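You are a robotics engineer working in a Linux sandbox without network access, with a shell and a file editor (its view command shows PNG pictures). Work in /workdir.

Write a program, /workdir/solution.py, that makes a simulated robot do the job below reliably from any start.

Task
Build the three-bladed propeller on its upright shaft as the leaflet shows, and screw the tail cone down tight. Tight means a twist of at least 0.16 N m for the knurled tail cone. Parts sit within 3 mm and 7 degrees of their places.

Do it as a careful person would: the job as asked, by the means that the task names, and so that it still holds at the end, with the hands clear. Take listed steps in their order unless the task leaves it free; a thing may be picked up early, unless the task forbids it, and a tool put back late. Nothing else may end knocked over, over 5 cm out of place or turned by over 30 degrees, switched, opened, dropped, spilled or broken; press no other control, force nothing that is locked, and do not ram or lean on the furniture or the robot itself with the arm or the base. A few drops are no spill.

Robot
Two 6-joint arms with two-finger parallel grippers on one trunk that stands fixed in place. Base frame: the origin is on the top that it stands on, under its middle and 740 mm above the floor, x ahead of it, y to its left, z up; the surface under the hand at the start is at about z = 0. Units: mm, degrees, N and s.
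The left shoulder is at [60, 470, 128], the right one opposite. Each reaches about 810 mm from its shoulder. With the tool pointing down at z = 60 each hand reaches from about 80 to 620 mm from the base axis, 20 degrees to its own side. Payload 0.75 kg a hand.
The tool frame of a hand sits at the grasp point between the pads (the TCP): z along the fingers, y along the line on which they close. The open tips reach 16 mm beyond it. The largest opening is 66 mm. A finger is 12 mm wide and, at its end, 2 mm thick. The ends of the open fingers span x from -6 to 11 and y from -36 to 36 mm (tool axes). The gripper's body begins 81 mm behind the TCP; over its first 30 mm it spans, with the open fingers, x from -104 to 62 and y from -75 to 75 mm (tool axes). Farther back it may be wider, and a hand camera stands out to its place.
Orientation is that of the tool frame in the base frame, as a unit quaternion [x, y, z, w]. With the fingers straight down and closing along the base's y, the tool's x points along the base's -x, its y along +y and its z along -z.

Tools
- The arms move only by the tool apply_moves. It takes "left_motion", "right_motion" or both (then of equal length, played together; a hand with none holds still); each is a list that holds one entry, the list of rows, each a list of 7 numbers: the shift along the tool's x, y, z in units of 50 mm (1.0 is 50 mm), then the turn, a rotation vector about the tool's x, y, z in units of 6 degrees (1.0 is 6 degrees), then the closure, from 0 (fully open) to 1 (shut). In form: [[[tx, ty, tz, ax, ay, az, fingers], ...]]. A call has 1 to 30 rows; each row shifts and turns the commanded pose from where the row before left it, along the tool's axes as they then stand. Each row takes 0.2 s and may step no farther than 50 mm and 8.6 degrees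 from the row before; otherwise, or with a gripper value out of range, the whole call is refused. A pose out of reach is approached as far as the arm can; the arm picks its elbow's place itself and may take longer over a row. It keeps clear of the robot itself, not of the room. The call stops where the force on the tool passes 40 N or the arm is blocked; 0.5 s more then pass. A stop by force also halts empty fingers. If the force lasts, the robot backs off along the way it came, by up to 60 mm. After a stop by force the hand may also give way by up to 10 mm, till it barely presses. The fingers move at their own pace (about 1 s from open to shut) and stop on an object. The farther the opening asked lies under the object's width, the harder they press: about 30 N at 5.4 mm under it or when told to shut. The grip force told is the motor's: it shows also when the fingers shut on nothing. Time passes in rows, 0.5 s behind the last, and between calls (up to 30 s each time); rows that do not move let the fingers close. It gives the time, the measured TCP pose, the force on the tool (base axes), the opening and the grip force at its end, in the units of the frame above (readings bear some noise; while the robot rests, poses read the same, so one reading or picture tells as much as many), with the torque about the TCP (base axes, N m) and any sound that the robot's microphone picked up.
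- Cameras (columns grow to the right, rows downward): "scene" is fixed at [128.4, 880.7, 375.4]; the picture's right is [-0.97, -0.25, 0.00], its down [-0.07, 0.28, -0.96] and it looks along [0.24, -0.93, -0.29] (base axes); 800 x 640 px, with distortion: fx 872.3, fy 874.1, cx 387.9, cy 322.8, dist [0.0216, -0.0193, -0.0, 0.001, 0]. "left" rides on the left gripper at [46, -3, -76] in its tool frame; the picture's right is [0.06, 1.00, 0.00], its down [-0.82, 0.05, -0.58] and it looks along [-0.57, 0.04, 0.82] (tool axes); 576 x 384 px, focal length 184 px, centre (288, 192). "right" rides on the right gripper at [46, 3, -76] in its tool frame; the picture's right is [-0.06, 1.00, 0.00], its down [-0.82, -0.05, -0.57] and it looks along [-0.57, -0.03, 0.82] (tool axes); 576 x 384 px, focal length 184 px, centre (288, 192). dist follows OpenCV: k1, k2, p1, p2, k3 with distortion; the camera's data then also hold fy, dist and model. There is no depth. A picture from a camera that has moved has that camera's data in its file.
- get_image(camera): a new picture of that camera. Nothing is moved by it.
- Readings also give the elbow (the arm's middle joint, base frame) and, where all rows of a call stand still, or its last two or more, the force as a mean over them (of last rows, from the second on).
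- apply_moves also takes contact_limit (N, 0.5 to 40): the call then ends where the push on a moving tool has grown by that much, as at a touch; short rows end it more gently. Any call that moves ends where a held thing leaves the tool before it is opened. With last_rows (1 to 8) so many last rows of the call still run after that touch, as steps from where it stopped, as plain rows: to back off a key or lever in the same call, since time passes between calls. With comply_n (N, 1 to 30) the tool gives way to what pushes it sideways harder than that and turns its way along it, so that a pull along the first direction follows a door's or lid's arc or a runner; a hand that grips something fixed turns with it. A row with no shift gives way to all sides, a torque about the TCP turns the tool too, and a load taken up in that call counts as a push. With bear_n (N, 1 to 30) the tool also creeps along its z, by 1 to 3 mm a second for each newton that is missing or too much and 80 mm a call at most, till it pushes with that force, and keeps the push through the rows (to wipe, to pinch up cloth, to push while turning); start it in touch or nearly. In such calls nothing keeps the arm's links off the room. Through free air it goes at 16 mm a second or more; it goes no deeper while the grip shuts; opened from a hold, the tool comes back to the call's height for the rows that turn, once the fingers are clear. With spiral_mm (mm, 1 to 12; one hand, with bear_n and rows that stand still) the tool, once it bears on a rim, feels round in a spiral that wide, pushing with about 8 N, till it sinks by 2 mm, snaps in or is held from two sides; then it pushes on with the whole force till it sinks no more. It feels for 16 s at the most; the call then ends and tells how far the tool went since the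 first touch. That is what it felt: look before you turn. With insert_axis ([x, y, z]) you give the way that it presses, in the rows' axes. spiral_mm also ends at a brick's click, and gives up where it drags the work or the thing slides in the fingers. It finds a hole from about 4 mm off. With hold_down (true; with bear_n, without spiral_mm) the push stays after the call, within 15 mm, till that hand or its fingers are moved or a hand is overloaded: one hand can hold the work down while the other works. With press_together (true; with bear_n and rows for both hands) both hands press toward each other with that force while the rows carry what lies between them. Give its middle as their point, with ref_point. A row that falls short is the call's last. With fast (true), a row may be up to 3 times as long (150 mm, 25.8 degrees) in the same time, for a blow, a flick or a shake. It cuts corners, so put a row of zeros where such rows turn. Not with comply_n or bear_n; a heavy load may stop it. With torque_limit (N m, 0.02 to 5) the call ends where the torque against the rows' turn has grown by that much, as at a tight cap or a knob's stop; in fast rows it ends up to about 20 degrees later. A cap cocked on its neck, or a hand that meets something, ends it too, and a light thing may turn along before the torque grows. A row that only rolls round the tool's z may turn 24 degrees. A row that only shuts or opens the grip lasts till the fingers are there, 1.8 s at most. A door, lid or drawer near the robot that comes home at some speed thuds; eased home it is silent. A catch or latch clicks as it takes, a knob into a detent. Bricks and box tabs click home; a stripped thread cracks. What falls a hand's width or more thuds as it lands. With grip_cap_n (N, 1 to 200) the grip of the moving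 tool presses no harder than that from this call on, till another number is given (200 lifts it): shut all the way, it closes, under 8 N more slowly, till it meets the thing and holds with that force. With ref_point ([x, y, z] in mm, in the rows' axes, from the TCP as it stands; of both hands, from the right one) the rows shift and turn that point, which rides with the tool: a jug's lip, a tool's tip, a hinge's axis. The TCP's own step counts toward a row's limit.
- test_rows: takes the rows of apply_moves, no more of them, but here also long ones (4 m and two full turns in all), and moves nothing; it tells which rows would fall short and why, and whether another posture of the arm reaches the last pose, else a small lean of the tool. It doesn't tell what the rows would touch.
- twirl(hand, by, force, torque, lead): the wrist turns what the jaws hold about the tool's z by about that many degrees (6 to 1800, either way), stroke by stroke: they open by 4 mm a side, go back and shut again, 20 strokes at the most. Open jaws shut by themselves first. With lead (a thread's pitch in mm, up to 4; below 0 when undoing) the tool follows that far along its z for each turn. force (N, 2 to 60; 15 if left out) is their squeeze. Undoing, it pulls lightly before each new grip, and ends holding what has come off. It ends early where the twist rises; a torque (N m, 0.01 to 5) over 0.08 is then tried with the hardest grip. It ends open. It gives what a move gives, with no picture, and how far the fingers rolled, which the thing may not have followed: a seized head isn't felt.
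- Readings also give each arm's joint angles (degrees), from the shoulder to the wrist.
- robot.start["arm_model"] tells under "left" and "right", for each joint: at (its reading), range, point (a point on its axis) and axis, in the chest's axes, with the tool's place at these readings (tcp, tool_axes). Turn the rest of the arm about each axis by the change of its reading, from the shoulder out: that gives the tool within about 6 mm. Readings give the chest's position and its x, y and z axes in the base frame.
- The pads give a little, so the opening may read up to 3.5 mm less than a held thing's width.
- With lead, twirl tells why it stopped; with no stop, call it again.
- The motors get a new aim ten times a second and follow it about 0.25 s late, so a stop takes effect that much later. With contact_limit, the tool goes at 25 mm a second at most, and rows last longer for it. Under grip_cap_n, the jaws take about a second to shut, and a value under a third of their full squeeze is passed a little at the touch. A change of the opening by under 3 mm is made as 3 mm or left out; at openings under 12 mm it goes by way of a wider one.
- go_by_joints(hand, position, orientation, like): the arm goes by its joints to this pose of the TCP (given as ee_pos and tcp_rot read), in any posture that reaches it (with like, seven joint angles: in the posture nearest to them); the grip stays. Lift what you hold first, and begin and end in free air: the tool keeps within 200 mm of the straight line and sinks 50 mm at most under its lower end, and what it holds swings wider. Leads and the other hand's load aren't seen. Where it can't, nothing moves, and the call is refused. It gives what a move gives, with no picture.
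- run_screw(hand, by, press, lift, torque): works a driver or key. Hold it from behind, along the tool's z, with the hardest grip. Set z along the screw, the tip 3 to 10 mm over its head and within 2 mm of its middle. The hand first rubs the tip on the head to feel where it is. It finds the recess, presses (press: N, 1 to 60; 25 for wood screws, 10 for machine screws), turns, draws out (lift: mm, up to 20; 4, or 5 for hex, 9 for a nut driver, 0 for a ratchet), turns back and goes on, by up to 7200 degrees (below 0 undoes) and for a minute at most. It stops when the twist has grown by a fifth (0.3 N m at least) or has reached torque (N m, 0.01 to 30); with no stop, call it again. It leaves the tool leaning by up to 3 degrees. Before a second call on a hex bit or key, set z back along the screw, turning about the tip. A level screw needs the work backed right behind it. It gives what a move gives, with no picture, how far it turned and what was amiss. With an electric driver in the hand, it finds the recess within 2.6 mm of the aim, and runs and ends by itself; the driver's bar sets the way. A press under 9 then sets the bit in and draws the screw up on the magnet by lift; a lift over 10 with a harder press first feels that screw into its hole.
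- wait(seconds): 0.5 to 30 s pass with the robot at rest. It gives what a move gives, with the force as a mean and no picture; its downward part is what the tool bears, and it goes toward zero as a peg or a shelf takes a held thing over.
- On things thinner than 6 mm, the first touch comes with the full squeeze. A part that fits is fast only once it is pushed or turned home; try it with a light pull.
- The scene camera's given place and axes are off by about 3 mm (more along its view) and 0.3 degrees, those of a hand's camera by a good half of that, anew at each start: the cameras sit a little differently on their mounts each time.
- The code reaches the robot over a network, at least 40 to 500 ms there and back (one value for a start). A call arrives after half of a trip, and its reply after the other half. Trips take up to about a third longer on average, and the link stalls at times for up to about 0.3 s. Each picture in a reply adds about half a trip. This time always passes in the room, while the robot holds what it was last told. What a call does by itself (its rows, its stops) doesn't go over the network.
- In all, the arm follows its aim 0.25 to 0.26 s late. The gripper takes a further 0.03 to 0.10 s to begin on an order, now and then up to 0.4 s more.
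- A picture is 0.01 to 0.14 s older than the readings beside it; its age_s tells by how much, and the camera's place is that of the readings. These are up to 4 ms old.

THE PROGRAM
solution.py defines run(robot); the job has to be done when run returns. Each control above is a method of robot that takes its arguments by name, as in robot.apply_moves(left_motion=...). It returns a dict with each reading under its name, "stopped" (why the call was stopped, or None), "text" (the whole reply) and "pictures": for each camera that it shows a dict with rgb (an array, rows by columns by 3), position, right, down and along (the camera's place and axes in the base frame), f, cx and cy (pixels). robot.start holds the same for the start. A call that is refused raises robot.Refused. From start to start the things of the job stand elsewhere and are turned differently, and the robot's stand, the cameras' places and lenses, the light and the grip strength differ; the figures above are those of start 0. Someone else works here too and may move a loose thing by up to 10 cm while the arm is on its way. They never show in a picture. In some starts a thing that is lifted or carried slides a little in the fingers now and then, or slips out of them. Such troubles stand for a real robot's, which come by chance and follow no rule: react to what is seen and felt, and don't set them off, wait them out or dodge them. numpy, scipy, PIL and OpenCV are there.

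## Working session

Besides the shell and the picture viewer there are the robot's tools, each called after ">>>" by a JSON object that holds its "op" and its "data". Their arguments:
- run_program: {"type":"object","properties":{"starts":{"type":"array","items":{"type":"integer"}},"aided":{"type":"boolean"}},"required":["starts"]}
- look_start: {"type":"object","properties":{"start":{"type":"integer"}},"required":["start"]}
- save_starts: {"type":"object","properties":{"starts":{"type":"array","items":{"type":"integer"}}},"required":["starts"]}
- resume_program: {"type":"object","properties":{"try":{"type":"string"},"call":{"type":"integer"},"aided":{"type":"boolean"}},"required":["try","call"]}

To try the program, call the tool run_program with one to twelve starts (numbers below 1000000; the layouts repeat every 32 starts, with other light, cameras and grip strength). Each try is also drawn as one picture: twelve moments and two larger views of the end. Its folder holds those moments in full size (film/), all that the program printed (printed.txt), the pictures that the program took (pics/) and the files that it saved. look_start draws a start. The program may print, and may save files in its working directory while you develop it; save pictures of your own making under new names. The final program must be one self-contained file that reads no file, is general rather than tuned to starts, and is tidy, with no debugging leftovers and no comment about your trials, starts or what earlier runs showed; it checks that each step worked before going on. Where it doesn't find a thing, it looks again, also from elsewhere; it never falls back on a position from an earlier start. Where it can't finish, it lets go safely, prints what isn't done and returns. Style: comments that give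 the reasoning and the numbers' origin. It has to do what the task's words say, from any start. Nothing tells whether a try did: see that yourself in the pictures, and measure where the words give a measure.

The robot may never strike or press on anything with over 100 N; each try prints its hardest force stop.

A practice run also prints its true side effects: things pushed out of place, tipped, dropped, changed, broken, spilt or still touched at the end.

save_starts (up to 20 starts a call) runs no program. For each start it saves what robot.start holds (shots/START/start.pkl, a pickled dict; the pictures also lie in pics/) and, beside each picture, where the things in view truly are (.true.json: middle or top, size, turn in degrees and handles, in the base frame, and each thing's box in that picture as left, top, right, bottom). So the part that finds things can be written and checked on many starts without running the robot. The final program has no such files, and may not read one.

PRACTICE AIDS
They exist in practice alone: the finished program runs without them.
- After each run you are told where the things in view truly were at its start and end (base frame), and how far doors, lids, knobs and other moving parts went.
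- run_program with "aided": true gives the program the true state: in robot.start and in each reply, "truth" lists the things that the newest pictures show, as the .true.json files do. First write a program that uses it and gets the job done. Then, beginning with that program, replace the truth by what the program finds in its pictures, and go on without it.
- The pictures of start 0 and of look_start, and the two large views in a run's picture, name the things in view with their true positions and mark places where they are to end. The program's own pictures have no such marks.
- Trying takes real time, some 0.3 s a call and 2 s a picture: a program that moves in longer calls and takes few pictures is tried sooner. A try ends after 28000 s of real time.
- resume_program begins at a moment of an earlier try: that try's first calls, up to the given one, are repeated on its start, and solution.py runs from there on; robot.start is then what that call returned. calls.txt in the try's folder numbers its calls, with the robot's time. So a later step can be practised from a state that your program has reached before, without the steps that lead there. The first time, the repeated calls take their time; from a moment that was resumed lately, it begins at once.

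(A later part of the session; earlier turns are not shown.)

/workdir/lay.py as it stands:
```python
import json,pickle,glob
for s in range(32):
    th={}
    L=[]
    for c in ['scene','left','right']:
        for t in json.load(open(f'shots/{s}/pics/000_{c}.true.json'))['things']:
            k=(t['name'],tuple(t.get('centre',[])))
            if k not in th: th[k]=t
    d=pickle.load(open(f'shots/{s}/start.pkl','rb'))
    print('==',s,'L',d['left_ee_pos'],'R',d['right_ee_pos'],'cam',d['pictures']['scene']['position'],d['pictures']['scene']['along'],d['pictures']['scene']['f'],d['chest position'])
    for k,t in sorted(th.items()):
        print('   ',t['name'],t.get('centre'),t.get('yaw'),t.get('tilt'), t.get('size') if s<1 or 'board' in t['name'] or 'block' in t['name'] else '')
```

View /tmp/m0.png

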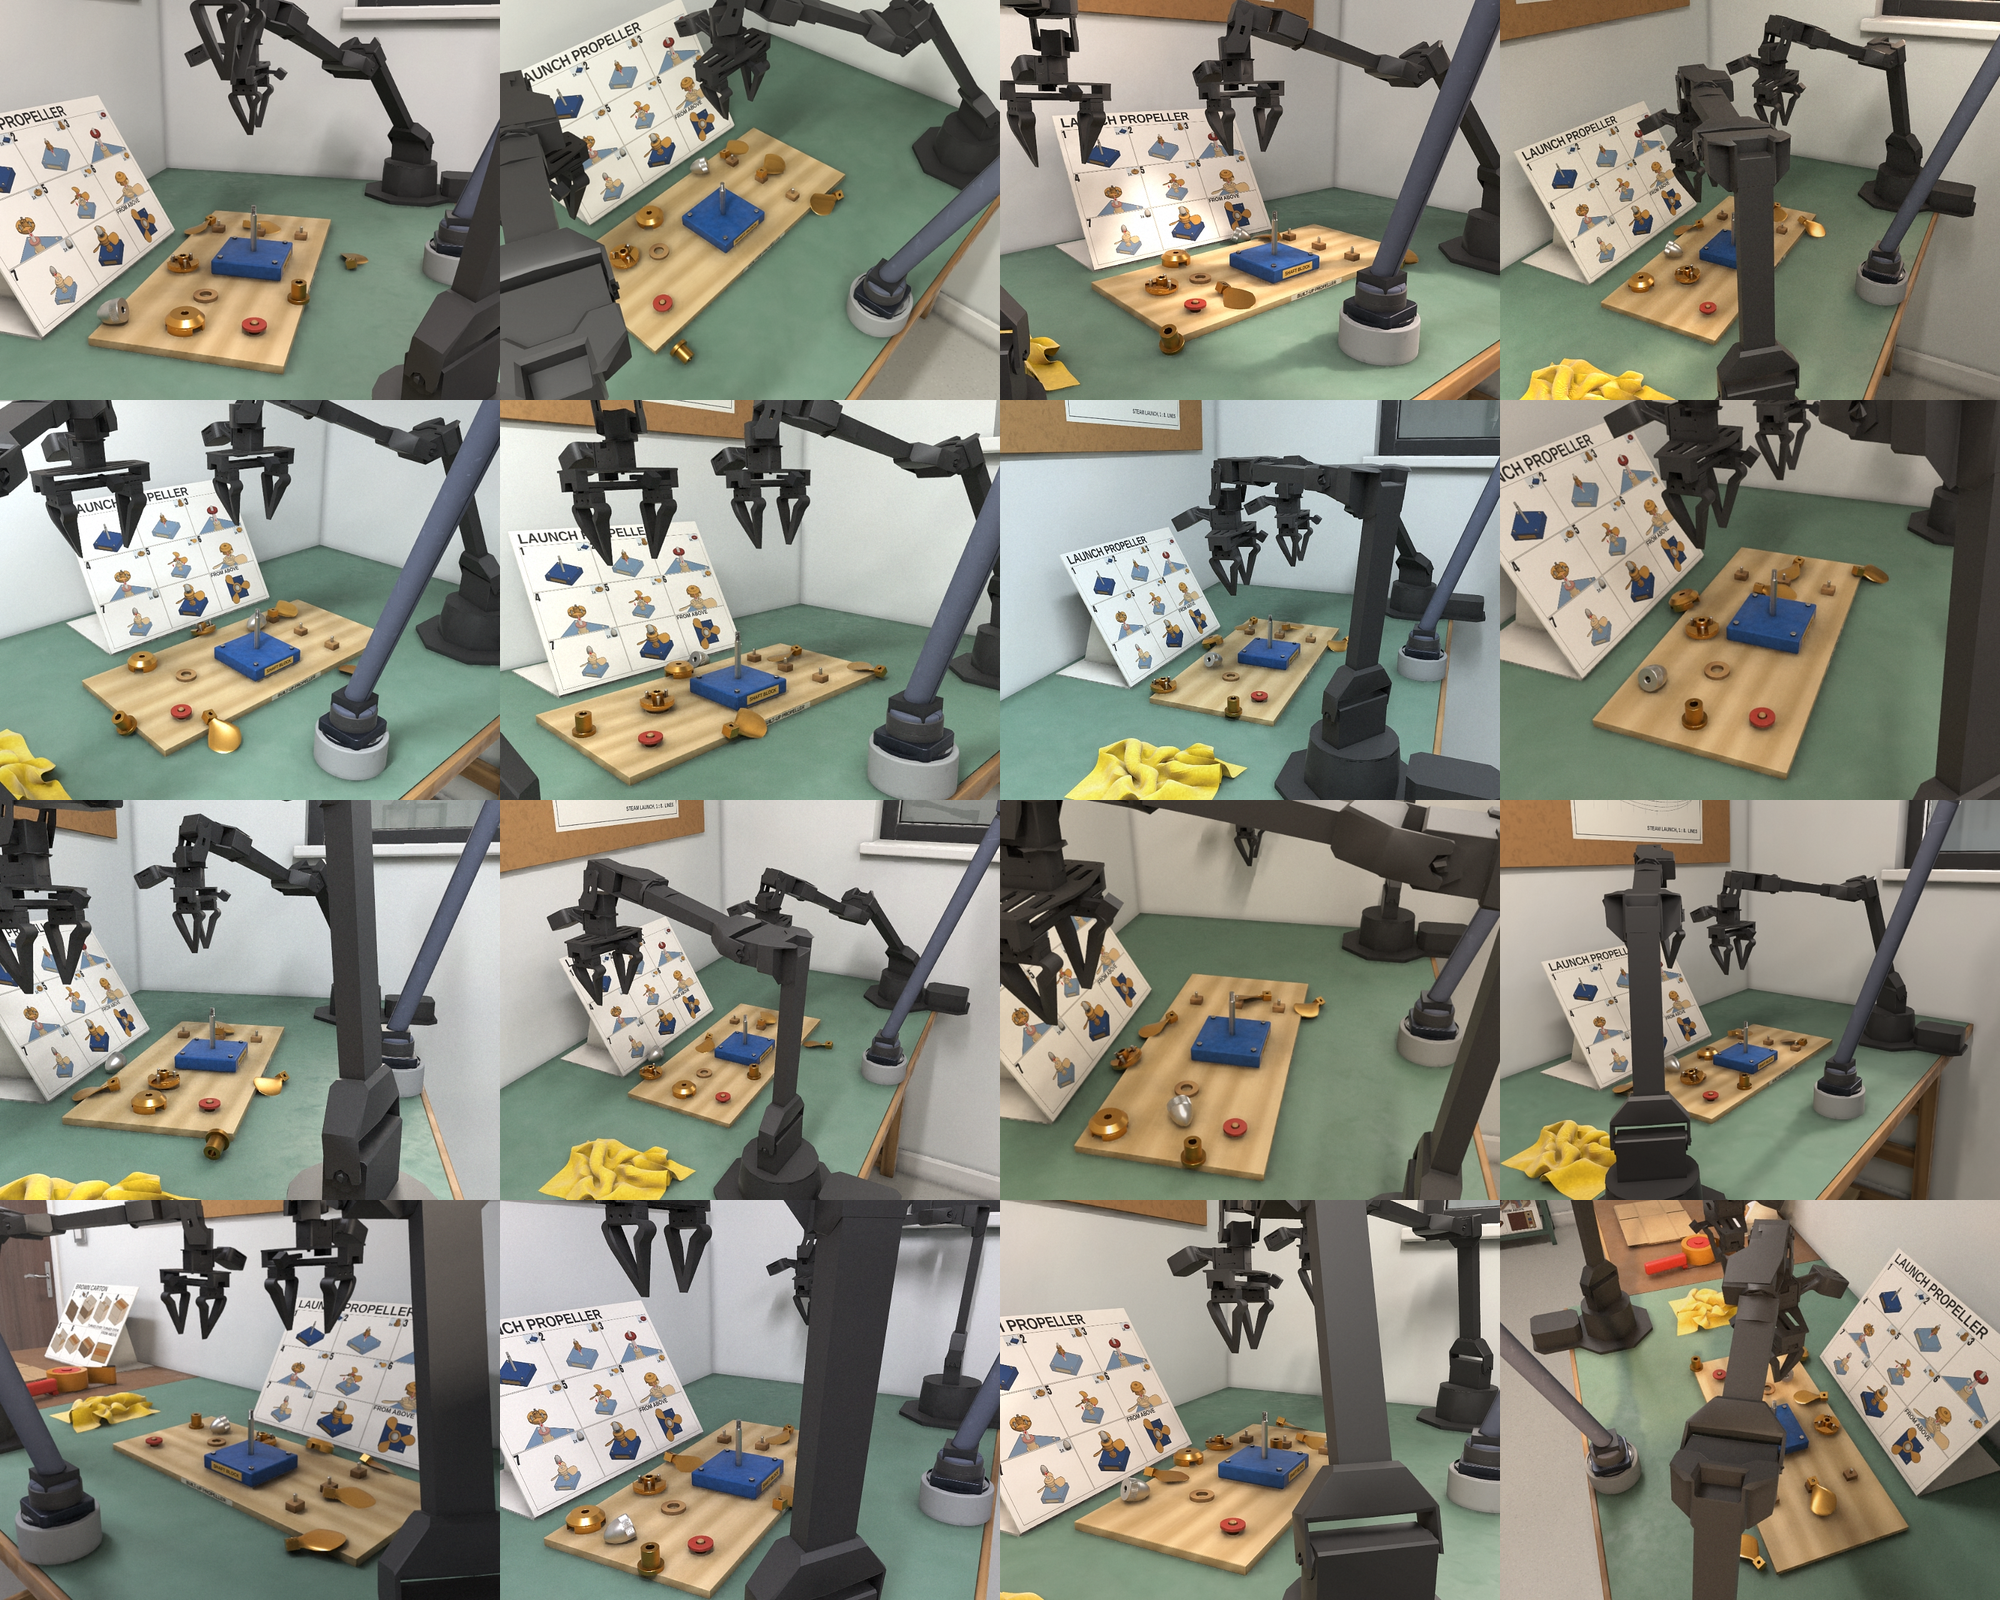

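```bash
cd /workdir; python3 lay.py | tail -n +228 | grep -v -e duster -e leaflet -e board | cut -c1-150; python3 -c "
from PIL import Image
Image.open('shots/5/pics/000_scene.png').crop((0,190,400,480)).resize((1600,1160),Image.LANCZOS).save('/tmp/a.png')
"
```

```text
    propeller vane [423.0, -242.0, 16.0] -28.0 16 
    propeller vane [450.0, -146.0, 17.0] 2.0 25 
    red thrust washer [270.0, 230.0, 22.0] -90.0 0 
    toothed hub half [408.0, 234.0, 22.0] 7.0 0 
== 18 L [326.2, 139.3, 232.3] R [317.0, -157.1, 233.2] cam [-234.5  582.3  485. ] [ 0.5729 -0.7131 -0.4042] 863.1 [0.1, -0.1, 128.1]
    blue shaft block [320.0, -25.0, 64.0] -90.0 0 [112.0, 112.0, 103.0]
    dowelled hub half [460.0, 7.0, 23.0] 103.0 0 
    flanged stern bearing [188.0, 187.0, 14.0] -80.0 103 
    knurled tail cone [455.0, -120.0, 26.0] -17.0 107 
    propeller vane [183.0, -64.0, 6.0] -128.0 19 
    propeller vane [313.0, -218.0, 18.0] 131.0 19 
    propeller vane [457.0, -224.0, 18.0] 113.0 19 
    red thrust washer [270.0, 180.0, 22.0] -90.0 0 
    toothed hub half [402.0, 101.0, 22.0] 174.0 0 
== 19 L [324.1, 143.5, 233.1] R [322.7, -145.4, 261.5] cam [120.  772.5 387.4] [ 0.17   -0.9455 -0.2778] 818.9 [-0.0, 0.0, 128.0]
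    blue shaft block [320.0, -25.0, 64.0] -90.0 0 [112.0, 112.0, 103.0]
    dowelled hub half [442.0, -107.0, 23.0] 165.0 0 
    flanged stern bearing [232.0, 88.0, 26.0] 176.0 0 
    knurled tail cone [443.0, -1.0, 26.0] 67.0 107 
    propeller vane [170.0, -15.0, 6.0] 123.0 19 
    propeller vane [347.0, -219.0, 18.0] -64.0 19 
    propeller vane [460.0, -242.0, 17.0] 28.0 25 
    red thrust washer [270.0, 180.0, 22.0] -90.0 0 
    toothed hub half [442.0, 192.0, 22.0] 81.0 0 
== 20 L [312.2, 167.8, 232.5] R [313.5, -165.1, 274.5] cam [163.1 704.5 482.3] [ 0.2272 -0.8509 -0.4737] 872.3 [-0.0, -0.0, 127.9]
    blue shaft block [320.0, -25.0, 64.0] -90.0 0 [112.0, 112.0, 103.0]
    dowelled hub half [431.0, -33.0, 23.0] 158.0 0 
    flanged stern bearing [270.0, 105.0, 26.0] -90.0 0 
    knurled tail cone [503.0, 159.0, 14.0] 8.0 107 
    propeller vane [171.0, -32.0, 6.0] 106.0 19 
    propeller vane [342.0, -230.0, 18.0] 167.0 19 
    propeller vane [463.0, 75.0, 16.0] -8.0 35 
    red thrust washer [270.0, 180.0, 22.0] -90.0 0 
    toothed hub half [399.0, 199.0, 22.0] -1.0 0 
== 21 L [319.8, 152.7, 232.4] R [311.2, -169.2, 233.5] cam [-243.2  528.7  457.3] [ 0.6049 -0.7093 -0.3618] 872.3 [-0.1, 0.1, 128.0]
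    blue shaft block [270.0, -75.0, 64.0] -90.0 0 [112.0, 112.0, 103.0]
    dowelled hub half [435.0, 2.0, 18.0] -11.0 20 
    flanged stern bearing [362.0, 210.0, 20.0] -71.0 29 
    knurled tail cone [444.0, 94.0, 14.0] 101.0 107 
    propeller vane [123.0, -147.0, 6.0] -59.0 19 
    propeller vane [293.0, -247.0, 30.0] -90.0 3 
    propeller vane [410.0, -117.0, 16.0] -145.0 34 
    red thrust washer [220.0, 130.0, 22.0] -90.0 0 
    toothed hub half [372.0, 102.0, 22.0] 164.0 0 
== 22 L [302.3, 289.8, 335.4] R [395.6, -469.7, 204.6] cam [ 12.8 763.2 377.1] [ 0.4541 -0.8421 -0.291 ] 832.1 [0.1, -0.1, 128.0]
    blue shaft block [320.0, 75.0, 64.0] -90.0 0 [112.0, 112.0, 103.0]
    dowelled hub half [479.0, 291.0, 20.0] 27.0 27 
    flanged stern bearing [301.0, 204.0, 26.0] -157.0 0 
    knurled tail cone [512.0, 174.0, 14.0] 2.0 110 
    propeller vane [214.0, -164.0, 13.0] 11.0 31 
    propeller vane [343.0, -97.0, 30.0] -90.0 3 
    propeller vane [467.0, 24.0, 15.0] -12.0 39 
    red thrust washer [270.0, 280.0, 22.0] -90.0 0 
    toothed hub half [360.0, 290.0, 22.0] -90.0 0 
== 23 L [354.3, 223.1, 233.0] R [338.5, -105.7, 262.7] cam [-260.9 -518.   399.7] [ 0.6758  0.6679 -0.3117] 840.5 [0.1, -0.1, 128.1]
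    blue shaft block [320.0, 25.0, 64.0] -90.0 0 [112.0, 112.0, 103.0]
    dowelled hub half [436.0, 24.0, 23.0] -121.0 0 
    flanged stern bearing [296.0, 157.0, 26.0] 73.0 0 
    knurled tail cone [451.0, -38.0, 26.0] 50.0 107 
    propeller vane [204.0, -156.0, 9.0] 88.0 45 
    propeller vane [343.0, -147.0, 30.0] -90.0 3 
    propeller vane [416.0, -186.0, 18.0] -109.0 19 
    red thrust washer [270.0, 230.0, 22.0] -90.0 0 
    toothed hub half [447.0, 249.0, 22.0] -176.0 0 
== 24 L [299.4, 190.1, 292.1] R [282.0, -68.0, 264.8] cam [170.  772.3 442. ] [ 0.1326 -0.8979 -0.4197] 852.1 [0.0, -0.0, 128.0]
    blue shaft block [320.0, 25.0, 64.0] -90.0 0 [112.0, 112.0, 103.0]
    dowelled hub half [360.0, 155.0, 29.0] -90.0 0 
    flanged stern bearing [276.0, 130.0, 26.0] 73.0 0 
    knurled tail cone [454.0, 137.0, 26.0] 165.0 107 
    propeller vane [250.0, -143.0, 18.0] -48.0 19 
    propeller vane [343.0, -147.0, 30.0] -90.0 3 
    propeller vane [415.0, 48.0, 18.0] 96.0 19 
    red thrust washer [270.0, 230.0, 22.0] -90.0 0 
    toothed hub half [437.0, 221.0, 22.0] -37.0 0 
== 25 L [362.8, 208.8, 233.3] R [332.4, -122.9, 232.7] cam [-192.1  594.4  340.7] [ 0.5628 -0.7968 -0.22  ] 872.3 [-0.1, -0.0, 127.9]
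    blue shaft block [270.0, -75.0, 64.0] -90.0 0 [112.0, 112.0, 103.0]
    dowelled hub half [371.0, -10.0, 23.0] 84.0 0 
    flanged stern bearing [300.0, 210.0, 20.0] 112.0 29 
    knurled tail cone [450.0, 122.0, 14.0] 19.0 110 
    propeller vane [162.0, -337.0, 12.0] 141.0 46 
    propeller vane [274.0, -192.0, 18.0] 168.0 19 
    propeller vane [391.0, -296.0, 18.0] 137.0 19 
    red thrust washer [220.0, 130.0, 22.0] -90.0 0 
    toothed hub half [349.0, 135.0, 22.0] -92.0 0 
== 26 L [337.4, 109.1, 264.5] R [317.7, -156.8, 233.0] cam [-300.3 -530.3  467.5] [ 0.6814  0.6087 -0.4065] 832.4 [-0.0, 0.2, 128.1]
    blue shaft block [270.0, -75.0, 64.0] -90.0 0 [112.0, 112.0, 103.0]
    dowelled hub half [410.0, -22.0, 23.0] 12.0 0 
    flanged stern bearing [381.0, 229.0, 14.0] 177.0 103 
    knurled tail cone [394.0, -153.0, 26.0] -102.0 107 
    propeller vane [185.0, -255.0, 18.0] 99.0 19 
    propeller vane [293.0, -247.0, 30.0] -90.0 3 
    propeller vane [373.0, -247.0, 30.0] -90.0 3 
    red thrust washer [220.0, 130.0, 22.0] -90.0 0 
    toothed hub half [310.0, 140.0, 22.0] -90.0 0 
== 27 L [294.2, 197.5, 286.7] R [351.3, -44.7, 231.0] cam [ 66.6 924.5 410.7] [ 0.1607 -0.9303 -0.3296] 872.3 [0.1, 0.1, 128.1]
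    blue shaft block [320.0, 75.0, 64.0] -90.0 0 [112.0, 112.0, 103.0]
    dowelled hub half [438.0, -10.0, 23.0] -168.0 0 
    flanged stern bearing [198.0, 361.0, 14.0] -111.0 103 
    knurled tail cone [394.0, 276.0, 26.0] 99.0 107 
    propeller vane [212.0, 107.0, 11.0] -77.0 5 
    propeller vane [309.0, -74.0, 18.0] 139.0 19 
    propeller vane [403.0, -140.0, 18.0] 76.0 19 
    red thrust washer [270.0, 280.0, 22.0] -90.0 0 
    toothed hub half [436.0, 107.0, 22.0] -116.0 0 
== 28 L [297.7, 332.3, 271.1] R [289.7, -10.7, 231.4] cam [-780.5 1858.   753.3] [ 0.4923 -0.8193 -0.294 ] 872.3 [-0.1, -0.0, 128.0]
    blue shaft block [320.0, 75.0, 64.0] -90.0 0 [112.0, 112.0, 103.0]
    dowelled hub half [449.0, 27.0, 23.0] 45.0 0 
    flanged stern bearing [257.0, 383.0, 14.0] -168.0 103 
    knurled tail cone [454.0, 151.0, 26.0] -22.0 107 
    propeller vane [194.0, -24.0, 12.0] 34.0 26 
    propeller vane [343.0, -97.0, 30.0] -90.0 3 
    propeller vane [453.0, -121.0, 17.0] 34.0 22 
    red thrust washer [270.0, 280.0, 22.0] -90.0 0 
    toothed hub half [360.0, 290.0, 22.0] -90.0 0 
== 29 L [360.2, 212.9, 233.3] R [331.9, -124.9, 232.7] cam [167.3 743.3 335.6] [ 0.1725 -0.9581 -0.2286] 818.2 [-0.0, 0.2, 128.0]
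    blue shaft block [320.0, -25.0, 64.0] -90.0 0 [112.0, 112.0, 103.0]
    dowelled hub half [360.0, 105.0, 29.0] -90.0 0 
    flanged stern bearing [297.0, 127.0, 26.0] 116.0 0 
    knurled tail cone [429.0, -123.0, 26.0] -69.0 107 
    propeller vane [187.0, -137.0, 6.0] 91.0 19 
    propeller vane [345.0, -225.0, 18.0] -42.0 19 
    propeller vane [453.0, 15.0, 18.0] 120.0 19 
    red thrust washer [270.0, 180.0, 22.0] -90.0 0 
    toothed hub half [409.0, 202.0, 22.0] -68.0 0 
== 30 L [297.6, 294.9, 322.8] R [352.0, -40.2, 231.1] cam [-16.8 847.1 380. ] [ 0.3254 -0.9085 -0.2622] 827.9 [-0.0, -0.1, 128.1]
    blue shaft block [320.0, 75.0, 64.0] -90.0 0 [112.0, 112.0, 103.0]
    dowelled hub half [426.0, -7.0, 23.0] -59.0 0 
    flanged stern bearing [185.0, 319.0, 14.0] -71.0 103 
    knurled tail cone [511.0, 130.0, 14.0] -40.0 110 
    propeller vane [216.0, -87.0, 14.0] -106.0 12 
    propeller vane [343.0, -97.0, 30.0] -90.0 3 
    propeller vane [418.0, -129.0, 18.0] 1.0 19 
    red thrust washer [270.0, 280.0, 22.0] -90.0 0 
    toothed hub half [360.0, 290.0, 22.0] -90.0 0 
== 31 L [311.6, 168.7, 232.9] R [280.0, -75.3, 261.5] cam [-228.4  614.9  318.8] [ 0.583  -0.7879 -0.1986] 872.3 [-0.0, 0.0, 128.1]
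    blue shaft block [270.0, -75.0, 64.0] -90.0 0 [112.0, 112.0, 103.0]
    dowelled hub half [313.0, 116.0, 23.0] -74.0 0 
    flanged stern bearing [241.0, 211.0, 20.0] -1.0 26 
    knurled tail cone [374.0, 111.0, 26.0] -146.0 107 
    propeller vane [107.0, -6.0, 6.0] -174.0 19 
    propeller vane [268.0, -199.0, 18.0] -165.0 19 
    propeller vane [375.0, -304.0, 18.0] -29.0 19 
    red thrust washer [220.0, 130.0, 22.0] -90.0 0 
    toothed hub half [412.0, 36.0, 22.0] -76.0 0 
```

View /tmp/a.png

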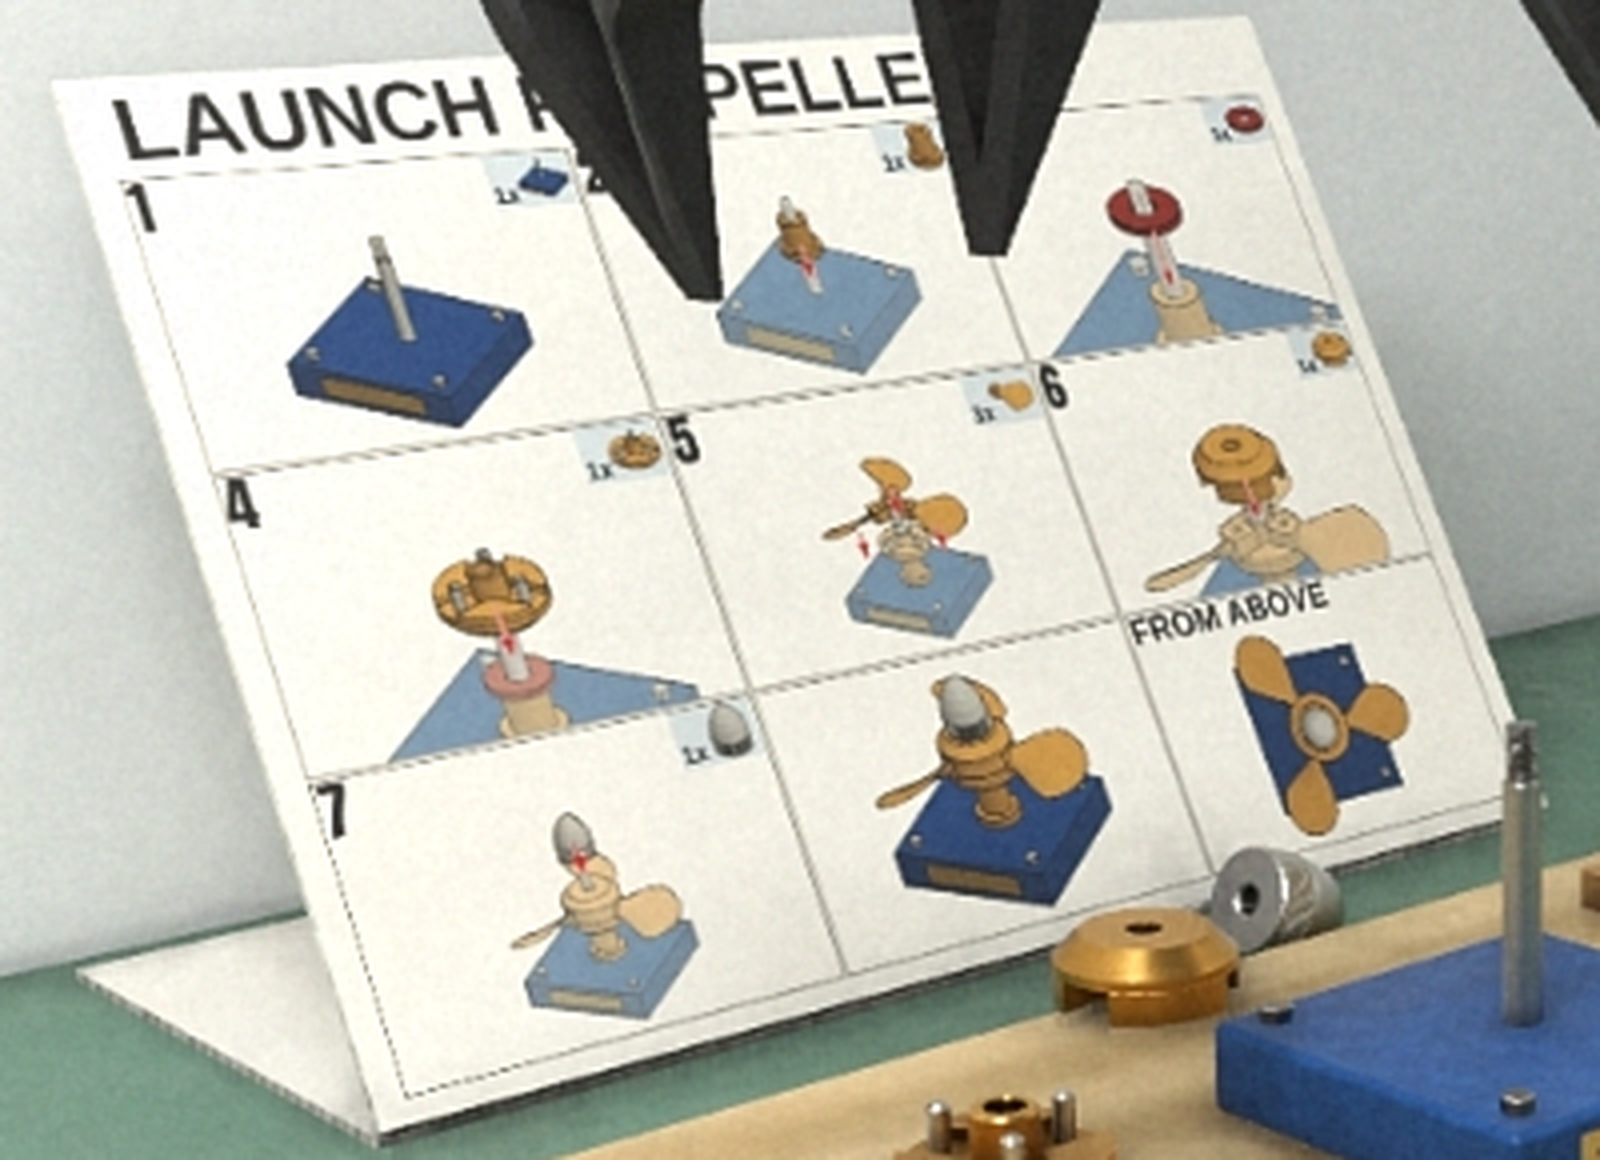

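```bash
cd /workdir; cat > solution.py <<'E'
import numpy as np, os, sys, time, pickle
from scipy.spatial.transform import Rotation as Rot
def run(robot):
    print(os.getcwd(), os.listdir('.'), sys.path, os.path.exists('/workdir/lay.py'), __file__ if '__file__' in globals() else None)
    print([a for a in dir(robot) if not a.startswith('_')])
    s=robot.start
    print(s.get('truth'))
    def show(r,h='right'):
        print(r['time_s'], r[h+'_ee_pos'], r[h+'_tcp_rot'], r[h+'_wrist_force'], r[h+'_grip_width'], r['stopped'], list(r['pictures']))
    t=time.time()
    r=robot.apply_moves(right_motion=[[[0,0,0,0,0,0,0]]]); print(r['text']); print(r.keys()); show(r); print(time.time()-t)
    for i in range(3):
        r=robot.apply_moves(right_motion=[[[0,0,0,0,0,0,0]]]); show(r)
    for i in range(8):
        r=robot.apply_moves(right_motion=[[[0,0.02,0,0,0,0,0]]]); show(r)
    for i in range(8):
        r=robot.apply_moves(right_motion=[[[0,-0.02,0,0,0,0,0]]]); show(r)
    for i in range(8):
        r=robot.apply_moves(right_motion=[[[0,0,0.02,0,0,0,0]]]); show(r)
    for i in range(8):
        r=robot.apply_moves(right_motion=[[[0,0,-0.02,0,0,0,0]]]); show(r)
    print(time.time()-t)
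    r=robot.apply_moves(right_motion=[[[0,0,.5,0,0,0,0]]*4]); show(r)
    r=robot.get_image(camera='right'); print(r['text'], r.keys()); print(time.time()-t)
    r=robot.test_rows(right_motion=[[[0,0,.5,0,0,0,0]]*4]); print(r)
    r=robot.wait(seconds=1); print(r['text'])
    pickle.dump(r,open('x.pkl','wb'))
E
```

```text
(no output)
```

>>> {"op": "run_program", "data": {"starts": [0], "aided": true}}

```text
start 0: the program ran to its end; ended at 32 s after 40 calls; force stops 0; side effects: none; picture: runs/003_start0/film.png
truly, at the start (base frame, mm): flanged stern bearing middle [229.0, 179.0, 26.0], turned 163.0 degrees; red thrust washer middle [270.0, 280.0, 22.0], turned -90.0 degrees; dowelled hub half middle [429.0, 113.0, 23.0], turned 1.0 degrees; propeller vane middle [163.0, -8.0, 6.0], turned -92.0 degrees; propeller vane middle [345.0, -100.0, 18.0], turned -172.0 degrees; propeller vane middle [463.0, -75.0, 17.0], turned 67.0 degrees; toothed hub half middle [360.0, 290.0, 22.0], turned -90.0 degrees; knurled tail cone middle [460.0, 302.0, 26.0], turned 39.0 degrees; blue shaft block middle [320.0, 75.0, 64.0], turned -90.0 degrees; propeller board middle [345.0, 75.0, 18.0], turned -90.0 degrees; propeller leaflet middle [620.0, 134.0, 133.0], turned -92.0 degrees; yellow duster middle [329.0, 556.0, 13.0], its own corners [[216.0, 480.0, 1.0], [433.0, 486.0, 1.0], [429.0, 641.0, 1.0], [228.0, 640.0, 1.0]], 40% lying open
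truly, at the end (base frame, mm): flanged stern bearing middle [229.0, 179.0, 26.0], turned 163.0 degrees; red thrust washer middle [270.0, 280.0, 22.0], turned -90.0 degrees; dowelled hub half middle [429.0, 113.0, 23.0], turned 1.0 degrees; propeller vane middle [163.0, -8.0, 6.0], turned -92.0 degrees; propeller vane middle [345.0, -100.0, 18.0], turned -172.0 degrees; propeller vane middle [463.0, -75.0, 17.0], turned 67.0 degrees; toothed hub half middle [360.0, 290.0, 22.0], turned -90.0 degrees; knurled tail cone middle [460.0, 302.0, 26.0], turned 39.0 degrees; blue shaft block middle [320.0, 75.0, 64.0], turned -90.0 degrees; propeller board middle [345.0, 75.0, 18.0], turned -90.0 degrees; propeller leaflet middle [620.0, 134.0, 133.0], turned -92.0 degrees; yellow duster middle [329.0, 556.0, 13.0], its own corners [[216.0, 480.0, 1.0], [433.0, 486.0, 1.0], [429.0, 641.0, 1.0], [228.0, 640.0, 1.0]], 40% lying open
me': 'red thrust washer', 'centre': [270.0, 280.0, 22.0], 'size': [32.0, 32.0, 4.0], 'yaw': -90.0, 'tilt': 0, 'foot_top_z': [20.0, 24.0]}, {'name': 'dowelled hub half', 'centre': [429.0, 113.0, 23.0], 'size': [52.0, 52.0, 22.0], 'yaw': 1.0, 'tilt': 0, 'foot_top_z': [12.0, 34.0]}, {'name': 'propeller vane', 'centre': [163.0, -8.0, 6.0], 'size': [76.0, 46.0, 24.0], 'yaw': -92.0, 'tilt': 19, 'foot_top_z': [-17.0, 29.0]}, {'name': 'propeller vane', 'centre': [345.0, -100.0, 18.0], 'size': [76.0, 46.0, 24.0], 'yaw': -172.0, 'tilt': 19, 'foot_top_z': [-5.0, 41.0]}, {'name': 'propeller vane', 'centre': [463.0, -75.0, 17.0], 'size': [76.0, 46.0, 24.0], 'yaw': 67.0, 'tilt': 16, 'foot_top_z': [-5.0, 40.0]}, {'name': 'toothed hub half', 'centre': [360.0, 290.0, 22.0], 'size': [52.0, 52.0, 20.0], 'yaw': -90.0, 'tilt': 0, 'foot_top_z': [12.0, 32.0]}, {'name': 'knurled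 tail cone', 'centre': [460.0, 302.0, 26.0], 'size': [32.0, 32.0, 38.0], 'yaw': 39.0, 'tilt': 107, 'foot_top_z': [2.0, 49.0]}, {'name': 'blue shaft block', 'centre': [320.0, 75.0, 64.0], 'size': [112.0, 112.0, 103.0], 'yaw': -90.0, 'tilt': 0, 'foot_top_z': [12.0, 115.0]}, {'name': 'propeller board', 'centre': [345.0, 75.0, 18.0], 'size': [540.0, 250.0, 36.0], 'yaw': -90.0, 'tilt': 0, 'foot_top_z': [0.0, 36.0]}, {'name': 'propeller leaflet', 'centre': [620.0, 134.0, 133.0], 'size': [420.0, 193.0, 265.0], 'yaw': -92.0, 'tilt': 0, 'foot_top_z': [0.0, 265.0]}, {'name': 'yellow duster', 'centre': [329.0, 556.0, 13.0], 'corners': [[228.0, 640.0, 1.0], [216.0, 480.0, 1.0], [433.0, 486.0, 1.0], [429.0, 641.0, 1.0]], 'top_z': 46.0, 'own_corners': [[216.0, 480.0, 1.0], [433.0, 486.0, 1.0], [429.0, 641.0, 1.0], [228.0, 640.0, 1.0]], 'lies_open': 0.4}], 'pictures': {}}
time_s: 32.4
left_ee_pos: [290.8, 301.4, 346.1]
left_tcp_rot: [0.0, 1.0, 0.003, -0.004]
left_wrist_force: [-0.9, 0.8, -0.4]
left_mean force: [-0.24, 0.33, -0.06]
left_torque: [0.0, 0.0, 0.02]
left_grip_width: 66.1
left_grasp_force: 0.1
left_joint angles: [36.2, -9.4, 0.0, 77.4, -0.1, 112.6, 36.1]
left_elbow: [68.1, 464.0, 433.8]
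right_ee_pos: [349.8, -46.7, 119.8]
right_tcp_rot: [-0.001, 1.0, -0.016, -0.013]
right_wrist_force: [12.1, 18.0, 2.1]
right_mean force: [12.99, 19.37, 2.42]
right_torque: [-0.24, 0.16, 0.02]
right_grip_width: 66.1
right_grasp_force: 0.1
right_joint angles: [55.6, 35.3, 0.0, 58.3, 0.2, 88.8, 55.4]
right_elbow: [185.9, -287.0, 338.0]
chest position: [0.2, 0.0, 128.1]
chest axes: [[1.0, 0.0, 0.0], [0.0, 1.0, 0.0], [0.0, 0.0, 1.0]]
```

```bash
cd /workdir; ls -R runs | head -40; cut -c1-260 runs/003_start0/printed.txt | head -75; head -5 runs/003_start0/calls.txt
```

```text
runs:
003_start0

runs/003_start0:
calls.txt
film
film.png
pics
printed.txt
solution.py
x.pkl

runs/003_start0/film:
00_0s.png
01_6s.png
02_6s.png
03_11s.png
04_11s.png
05_17s.png
06_17s.png
07_23s.png
08_23s.png
09_28s.png
10_28s.png
11_32s.png

runs/003_start0/pics:
000_left.json
000_left.png
000_right.json
000_right.png
000_scene.json
000_scene.png
043_right.json
043_right.png
['Refused', 'start']
[{'name': 'flanged stern bearing', 'centre': [229.0, 179.0, 26.0], 'size': [32.0, 32.0, 28.0], 'yaw': 163.0, 'tilt': 0, 'foot_top_z': [12.0, 40.0]}, {'name': 'red thrust washer', 'centre': [270.0, 280.0, 22.0], 'size': [32.0, 32.0, 4.0], 'yaw': -90.0, 'tilt': 
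time_s: 0.8
left_ee_pos: [291.0, 301.4, 346.0]
left_tcp_rot: [0.0, 1.0, 0.003, -0.004]
left_wrist_force: [-0.1, 0.2, -1.9]
left_mean force: [-0.49, 0.82, -1.72]
left_torque: [-0.17, -0.12, 0.0]
left_grip_width: 66.1
left_grasp_force: 0.0
left_joint angles: [36.2, -9.5, 0.0, 77.5, 0.0, 112.5, 36.1]
left_elbow: [68.1, 464.0, 433.8]
right_ee_pos: [351.2, -45.6, 231.4]
right_tcp_rot: [-0.001, 1.0, -0.005, -0.004]
right_wrist_force: [-6.0, -9.3, -6.7]
right_mean force: [-5.5, -7.79, -5.14]
right_torque: [0.23, -0.25, -0.03]
right_grip_width: 66.1
right_grasp_force: 0.0
right_joint angles: [55.5, 40.6, 0.0, 27.1, 0.1, 113.2, 55.4]
right_elbow: [196.1, -271.9, 317.0]
right joints allow a turn about the tool's z of: [120.0, -230.0]
chest position: [0.2, 0.0, 128.1]
chest axes: [[1.0, 0.0, 0.0], [0.0, 1.0, 0.0], [0.0, 0.0, 1.0]]
dict_keys(['stopped', 'text', 'time_s', 'left_ee_pos', 'left_tcp_rot', 'left_wrist_force', 'left_mean force', 'left_torque', 'left_grip_width', 'left_grasp_force', 'left_joint angles', 'left_elbow', 'right_ee_pos', 'right_tcp_rot', 'right_wrist_force', 'right_
0.8 [351.2, -45.6, 231.4] [-0.001, 1.0, -0.005, -0.004] [-6.0, -9.3, -6.7] 66.1 None []
0.4306352138519287
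1.6 [351.2, -45.6, 231.5] [-0.001, 1.0, -0.005, -0.004] [-7.6, -9.8, -6.7] 66.1 None []
2.4 [351.2, -45.6, 231.6] [-0.001, 1.0, -0.005, -0.004] [-5.8, -8.2, -5.9] 66.1 None []
3.2 [351.2, -45.6, 231.6] [-0.001, 1.0, -0.005, -0.004] [-5.3, -7.9, -5.1] 66.1 None []
4.1 [350.7, -46.0, 236.3] [-0.001, 1.0, -0.003, -0.003] [-13.0, -18.4, -10.8] 66.1 None []
5.0 [351.0, -45.4, 238.1] [-0.001, 1.0, -0.002, -0.002] [-3.3, -6.1, -1.9] 66.1 None []
5.8 [351.2, -44.5, 237.3] [-0.001, 1.0, -0.002, -0.003] [-12.6, -17.8, -10.6] 66.1 None []
6.6 [351.2, -44.4, 237.5] [-0.001, 1.0, -0.002, -0.003] [-13.0, -17.6, -10.7] 66.1 None []
7.4 [350.9, -43.4, 237.4] [-0.001, 1.0, -0.001, -0.002] [-11.7, -17.8, -9.7] 66.1 None []
8.2 [351.5, -41.7, 236.9] [-0.001, 1.0, -0.002, -0.003] [-10.3, -17.0, -7.9] 66.1 None []
9.0 [351.7, -40.6, 236.7] [-0.001, 1.0, -0.001, -0.002] [-10.1, -13.9, -6.3] 66.1 None []
9.8 [351.7, -39.3, 237.0] [-0.001, 1.0, -0.001, -0.002] [-4.0, -7.2, -2.3] 66.1 None []
10.6 [351.4, -39.1, 234.3] [-0.001, 1.0, -0.004, -0.003] [3.3, 3.4, 2.6] 66.1 None []
11.4 [352.6, -37.4, 216.8] [-0.001, 1.0, -0.017, -0.013] [11.3, 18.1, 4.5] 66.1 None []
12.2 [352.3, -37.9, 217.7] [-0.001, 1.0, -0.017, -0.013] [11.9, 17.8, 5.9] 66.1 None []
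13.0 [351.8, -38.8, 217.8] [-0.001, 1.0, -0.017, -0.013] [13.2, 20.0, 6.9] 66.1 None []
13.8 [351.5, -39.6, 218.2] [-0.001, 1.0, -0.018, -0.013] [13.8, 22.0, 7.1] 66.1 None []
14.7 [351.4, -40.6, 218.4] [-0.001, 1.0, -0.018, -0.013] [13.8, 21.8, 8.5] 66.1 None []
15.4 [351.7, -41.1, 218.2] [-0.001, 1.0, -0.017, -0.013] [15.1, 22.6, 8.9] 66.1 None []
16.2 [351.9, -42.7, 217.9] [0.0, 1.0, -0.017, -0.013] [14.8, 24.0, 9.1] 66.1 None []
17.0 [351.9, -43.1, 216.4] [0.0, 1.0, -0.017, -0.013] [17.6, 23.9, 9.2] 66.1 None []
17.8 [351.9, -43.1, 215.5] [0.0, 1.0, -0.017, -0.013] [16.8, 24.7, 10.1] 66.1 None []
18.6 [352.0, -43.0, 215.0] [0.0, 1.0, -0.017, -0.013] [17.4, 24.4, 10.5] 66.1 None []
19.4 [352.1, -42.7, 213.9] [0.0, 1.0, -0.017, -0.013] [16.9, 23.8, 9.9] 66.1 None []
20.2 [352.2, -42.8, 213.1] [0.0, 1.0, -0.017, -0.013] [16.2, 25.4, 10.1] 66.1 None []
21.0 [352.1, -43.0, 211.6] [0.0, 1.0, -0.017, -0.013] [16.7, 24.4, 10.0] 66.1 None []
21.8 [352.2, -42.9, 210.2] [0.0, 1.0, -0.017, -0.013] [16.7, 24.9, 10.4] 66.1 None []
22.6 [352.1, -43.2, 209.9] [0.0, 1.0, -0.017, -0.013] [16.2, 24.4, 9.3] 66.1 None []
23.4 [352.1, -43.3, 210.1] [0.0, 1.0, -0.017, -0.013] [12.6, 20.9, 6.7] 66.1 None []
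24.2 [352.0, -43.6, 213.8] [0.0, 1.0, -0.015, -0.011] [-3.9, -5.2, -8.1] 66.1 None []
25.0 [352.2, -44.0, 215.4] [0.0, 1.0, -0.014, -0.011] [-5.8, -6.6, -8.3] 66.1 None []
25.9 [351.7, -44.4, 221.8] [0.0, 1.0, -0.01, -0.009] [-8.2, -11.8, -10.1] 66.1 None []
26.8 [351.8, -44.7, 225.6] [0.0, 1.0, -0.008, -0.007] [-6.8, -10.5, -8.9] 66.1 None []
27.6 [351.3, -45.5, 226.5] [0.0, 1.0, -0.008, -0.007] [-8.6, -12.4, -9.4] 66.1 None []
28.4 [351.3, -45.5, 226.7] [0.0, 1.0, -0.008, -0.007] [-8.3, -11.7, -10.3] 66.1 None []
29.2 [350.7, -46.3, 235.2] [0.0, 1.0, -0.004, -0.003] [-12.3, -16.9, -11.4] 66.1 None []
16.365787267684937
30.6 [349.9, -46.3, 119.8] [-0.001, 1.0, -0.017, -0.013] [14.0, 20.1, 2.2] 66.1 None []
taken dict_keys(['stopped', 'text', 'taken', 'truth', 'pictures'])
17.431278705596924
{'stopped': None, 'text': 'every row is in reach', 'every row is in reach': '', 'truth': [{'name': 'flanged stern bearing', 'centre': [229.0, 179.0, 26.0], 'size': [32.0, 32.0, 28.0], 'yaw': 163.0, 'tilt': 0, 'foot_top_z': [12.0, 40.0]}, {'name': 'red thrust w
time_s: 32.4
left_ee_pos: [290.8, 301.4, 346.1]
left_tcp_rot: [0.0, 1.0, 0.003, -0.004]
left_wrist_force: [-0.9, 0.8, -0.4]
left_mean force: [-0.24, 0.33, -0.06]
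left_torque: [0.0, 0.0, 0.02]
left_grip_width: 66.1
1 0.8 s apply_moves
2 1.6 s apply_moves
3 2.4 s apply_moves
4 3.2 s apply_moves
5 4.1 s apply_moves
```

```bash
mkdir -p /workdir/dev; cd /workdir; cat > dev/kin.py <<'E'
import numpy as np
from scipy.spatial.transform import Rotation as Rot
def rv(v): return Rot.from_rotvec(v).as_matrix()
def lg(R): return Rot.from_matrix(R).as_rotvec()
def T_(R,p):
    T=np.eye(4);T[:3,:3]=R;T[:3,3]=p;return T
def pose(r,h): return T_(Rot.from_quat(r[h+'_tcp_rot']).as_matrix(), r[h+'_ee_pos'])
IDX=[0,1,3,4,5,6]
class Kin:
    def __init__(s,start,h):
        m=start['arm_model'][h]
        s.at=np.radians(np.array(m['at'])[IDX]); s.pt=np.array(m['point'])[IDX]+np.array([0,0,128.]); a=np.array(m['axis'])[IDX]; s.ax=a/np.linalg.norm(a,axis=1)[:,None]
        s.T0=T_(Rot.from_matrix(np.array(m['tool_axes']).T).as_matrix(),np.array(m['tcp'])+[0,0,128.])
    def fk(s,q,jac=False):
        T=np.eye(4);P=[];A=[]
        for i in range(6):
            P.append(T[:3,:3]@s.pt[i]+T[:3,3]);A.append(T[:3,:3]@s.ax[i])
            R=rv(s.ax[i]*(q[i]-s.at[i]));T=T@T_(R,s.pt[i]-R@s.pt[i])
        T=T@s.T0
        if not jac: return T
        J=np.array([np.r_[np.cross(a,T[:3,3]-p),a] for a,p in zip(A,P)]).T
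        return T,J
    def ik(s,T,q):
        q=q.copy()
        for _ in range(30):
            F,J=s.fk(q,True);e=np.r_[T[:3,3]-F[:3,3],lg(T[:3,:3]@F[:3,:3].T)]
            W=np.array([1,1,1,200,200,200.])
            d=np.linalg.solve((J*W[:,None]).T@(J*W[:,None])+np.eye(6),(J*W[:,None]).T@(e*W));q+=d*min(1,.3/max(1e-9,abs(d).max()))
            if abs(d).max()<1e-7:break
        return q
def joints(r,h): return np.radians(np.array(r[h+'_joint angles'])[IDX])
E
cat > solution.py <<'E'
import numpy as np, os, sys, time, pickle
sys.path.insert(0,'/workdir/dev')
from kin import *
def run(robot):
    s=robot.start; h='right'
    K=Kin(s,h); C=pose(s,h); log=[]
    def mv(rows,tag='',**kw):
        nonlocal C
        r=robot.apply_moves(right_motion=[[list(map(float,x)) for x in rows]],**kw)
        for x in rows: C=C@T_(rv(np.radians(6*np.array(x[3:6]))),50*np.array(x[:3]))
        q=joints(r,h); qc=K.ik(C,q); F,J=K.fk(q,True)
        tau=J.T@np.r_[np.array(r[h+'_wrist_force'])/1000,r[h+'_torque']]
        np.set_printoptions(precision=2,suppress=True,linewidth=200,floatmode='fixed',sign=' ')
        print(f'{tag:8s}',np.array(r[h+'_ee_pos'])-C[:3,3],'qc',np.degrees(qc),'e',np.degrees(q-qc),'tau',tau,r['stopped'] or '')
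        log.append((rows,r,C.copy()))
    Z=[0]*7
    mv([Z],'still'); mv([Z]*10,'still')
    mv([[0,0,.5,0,0,0,0]]*3,'dn75'); mv([Z]*10,'still')
    mv([[0,0,-.4,0,0,0,0]],'up20'); mv([Z]*10,'still')
    for ax,nm in enumerate('xyz'):
        for sg in (1,-1):
            for k in range(5):
                x=[0]*7;x[ax]=sg*.1
                mv([x],f'{nm}{sg*5}')
    for ax,nm in enumerate('abc'):
        for sg in (1,-1):
            for k in range(4):
                x=[0]*7;x[3+ax]=sg/6
                mv([x],f'{nm}{sg}')
    pickle.dump(log,open('log.pkl','wb'))
E
```

```text
(no output)
```

>>> {"op": "run_program", "data": {"starts": [0]}}

```text
start 0: the program ran to its end; ended at 54 s after 60 calls; force stops 0; side effects: none; picture: runs/004_start0/film.png
truly, at the start (base frame, mm): flanged stern bearing middle [229.0, 179.0, 26.0], turned 163.0 degrees; red thrust washer middle [270.0, 280.0, 22.0], turned -90.0 degrees; dowelled hub half middle [429.0, 113.0, 23.0], turned 1.0 degrees; propeller vane middle [163.0, -8.0, 6.0], turned -92.0 degrees; propeller vane middle [345.0, -100.0, 18.0], turned -172.0 degrees; propeller vane middle [463.0, -75.0, 17.0], turned 67.0 degrees; toothed hub half middle [360.0, 290.0, 22.0], turned -90.0 degrees; knurled tail cone middle [460.0, 302.0, 26.0], turned 39.0 degrees; blue shaft block middle [320.0, 75.0, 64.0], turned -90.0 degrees; propeller board middle [345.0, 75.0, 18.0], turned -90.0 degrees; propeller leaflet middle [620.0, 134.0, 133.0], turned -92.0 degrees; yellow duster middle [329.0, 556.0, 13.0], its own corners [[216.0, 480.0, 1.0], [433.0, 486.0, 1.0], [429.0, 641.0, 1.0], [228.0, 640.0, 1.0]], 40% lying open
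truly, at the end (base frame, mm): flanged stern bearing middle [229.0, 179.0, 26.0], turned 163.0 degrees; red thrust washer middle [270.0, 280.0, 22.0], turned -90.0 degrees; dowelled hub half middle [429.0, 113.0, 23.0], turned 1.0 degrees; propeller vane middle [163.0, -8.0, 6.0], turned -92.0 degrees; propeller vane middle [345.0, -100.0, 18.0], turned -172.0 degrees; propeller vane middle [463.0, -75.0, 17.0], turned 67.0 degrees; toothed hub half middle [360.0, 290.0, 22.0], turned -90.0 degrees; knurled tail cone middle [460.0, 302.0, 26.0], turned 39.0 degrees; blue shaft block middle [320.0, 75.0, 64.0], turned -90.0 degrees; propeller board middle [345.0, 75.0, 18.0], turned -90.0 degrees; propeller leaflet middle [620.0, 134.0, 133.0], turned -92.0 degrees; yellow duster middle [329.0, 556.0, 13.0], its own corners [[216.0, 480.0, 1.0], [433.0, 486.0, 1.0], [429.0, 641.0, 1.0], [228.0, 640.0, 1.0]], 40% lying open
] e [ 0.19  0.81  0.94 -0.22 -0.48  0.12] tau [-0.10  2.77  2.16 -0.13  0.38  0.06] 
b1       [-1.56 -0.85 -4.70] qc [ 54.89  35.61  47.00   1.74  99.30  55.00] e [ 0.11  0.19  0.70 -0.14 -0.10  0.10] tau [ 0.10  2.70  3.72 -0.08  2.08  0.01] 
b1       [-0.76 -0.95  1.50] qc [  54.58   36.25   45.91    2.56  100.34   54.84] e [ 0.02 -0.45  0.59  0.04 -0.24  0.06] tau [ 0.13  2.84  5.07 -0.09  3.47  0.05] 
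b1       [-2.26 -1.45  6.20] qc [  54.27   36.91   44.79    3.39  101.38   54.71] e [ 0.13 -1.11  0.81 -0.09 -0.18  0.19] tau [ 0.57  2.47  5.62 -0.00  4.34  0.03] 
b-1      [ 0.24 -0.95  3.90] qc [  54.58   36.25   45.91    2.56  100.34   54.84] e [-0.18 -0.35 -0.11  0.24  0.26  0.06] tau [ 0.17 -2.21 -3.18  0.20 -1.88 -0.03] 
b-1      [ 1.04 -0.85 -3.60] qc [ 54.89  35.61  47.00   1.74  99.30  55.00] e [-0.29  0.29  0.20  0.26 -0.10 -0.10] tau [-0.34 -1.65 -4.07 -0.02 -3.11 -0.06] 
b-1      [ 1.94 -0.15 -8.00] qc [ 55.21  34.99  48.06   0.92  98.28  55.18] e [-0.31  0.91 -0.06  0.38  0.02 -0.18] tau [-0.29 -2.23 -5.29  0.03 -3.99 -0.04] 
b-1      [  1.34  -0.25 -13.20] qc [ 55.52  34.38  49.10   0.10  97.27  55.38] e [-0.22  1.32  0.20  0.10  0.03 -0.08] tau [-0.68 -2.20 -6.21 -0.17 -4.90 -0.02] 
c1       [  1.04  -0.15 -13.00] qc [ 55.52  34.38  49.10   0.10  97.27  56.38] e [-0.12  1.32  0.30  0.20 -0.07 -0.28] tau [ 0.09  0.69 -1.80 -0.03 -2.32  0.00] 
c1       [  0.64  -0.95 -12.40] qc [ 55.52  34.38  49.11   0.10  97.27  57.38] e [-0.12  1.12  0.49  0.10 -0.17 -0.18] tau [ 0.04  2.72  2.21  0.11  0.46 -0.01] 
c1       [  0.84  -0.15 -11.20] qc [ 55.52  34.38  49.11   0.10  97.27  58.38] e [-0.12  1.12  0.29  0.10 -0.17 -0.18] tau [ 0.06  0.38 -2.64  0.09 -2.78 -0.04] 
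c1       [ 0.74 -0.05 -7.20] qc [ 55.52  34.38  49.11   0.10  97.27  59.38] e [-0.12  1.02 -0.41  0.10  0.43 -0.28] tau [-0.41  3.03  3.37 -0.08  1.48 -0.03] 
c-1      [ 0.74  0.35 -7.10] qc [ 55.52  34.38  49.11   0.10  97.27  58.38] e [-0.02  1.02 -0.41  0.00  0.33  0.22] tau [-0.19 -1.76 -4.37  0.03 -3.30  0.03] 
c-1      [ 0.44  0.45 -7.00] qc [ 55.52  34.38  49.11   0.10  97.27  57.38] e [-0.02  1.02 -0.41  0.00  0.33  0.42] tau [ 0.06  0.42 -1.01 -0.03 -1.41  0.03] 
c-1      [ 0.84  0.65 -8.50] qc [ 55.52  34.38  49.10   0.10  97.27  56.38] e [-0.02  1.02 -0.10  0.00  0.03  0.42] tau [-0.30  0.90 -0.44 -0.16 -1.14  0.03] 
c-1      [ 0.74  0.45 -8.30] qc [ 55.52  34.38  49.10   0.10  97.27  55.38] e [-0.02  1.02 -0.10  0.00  0.13  0.52] tau [-0.10 -1.29 -4.07  0.00 -3.34 -0.00]
```

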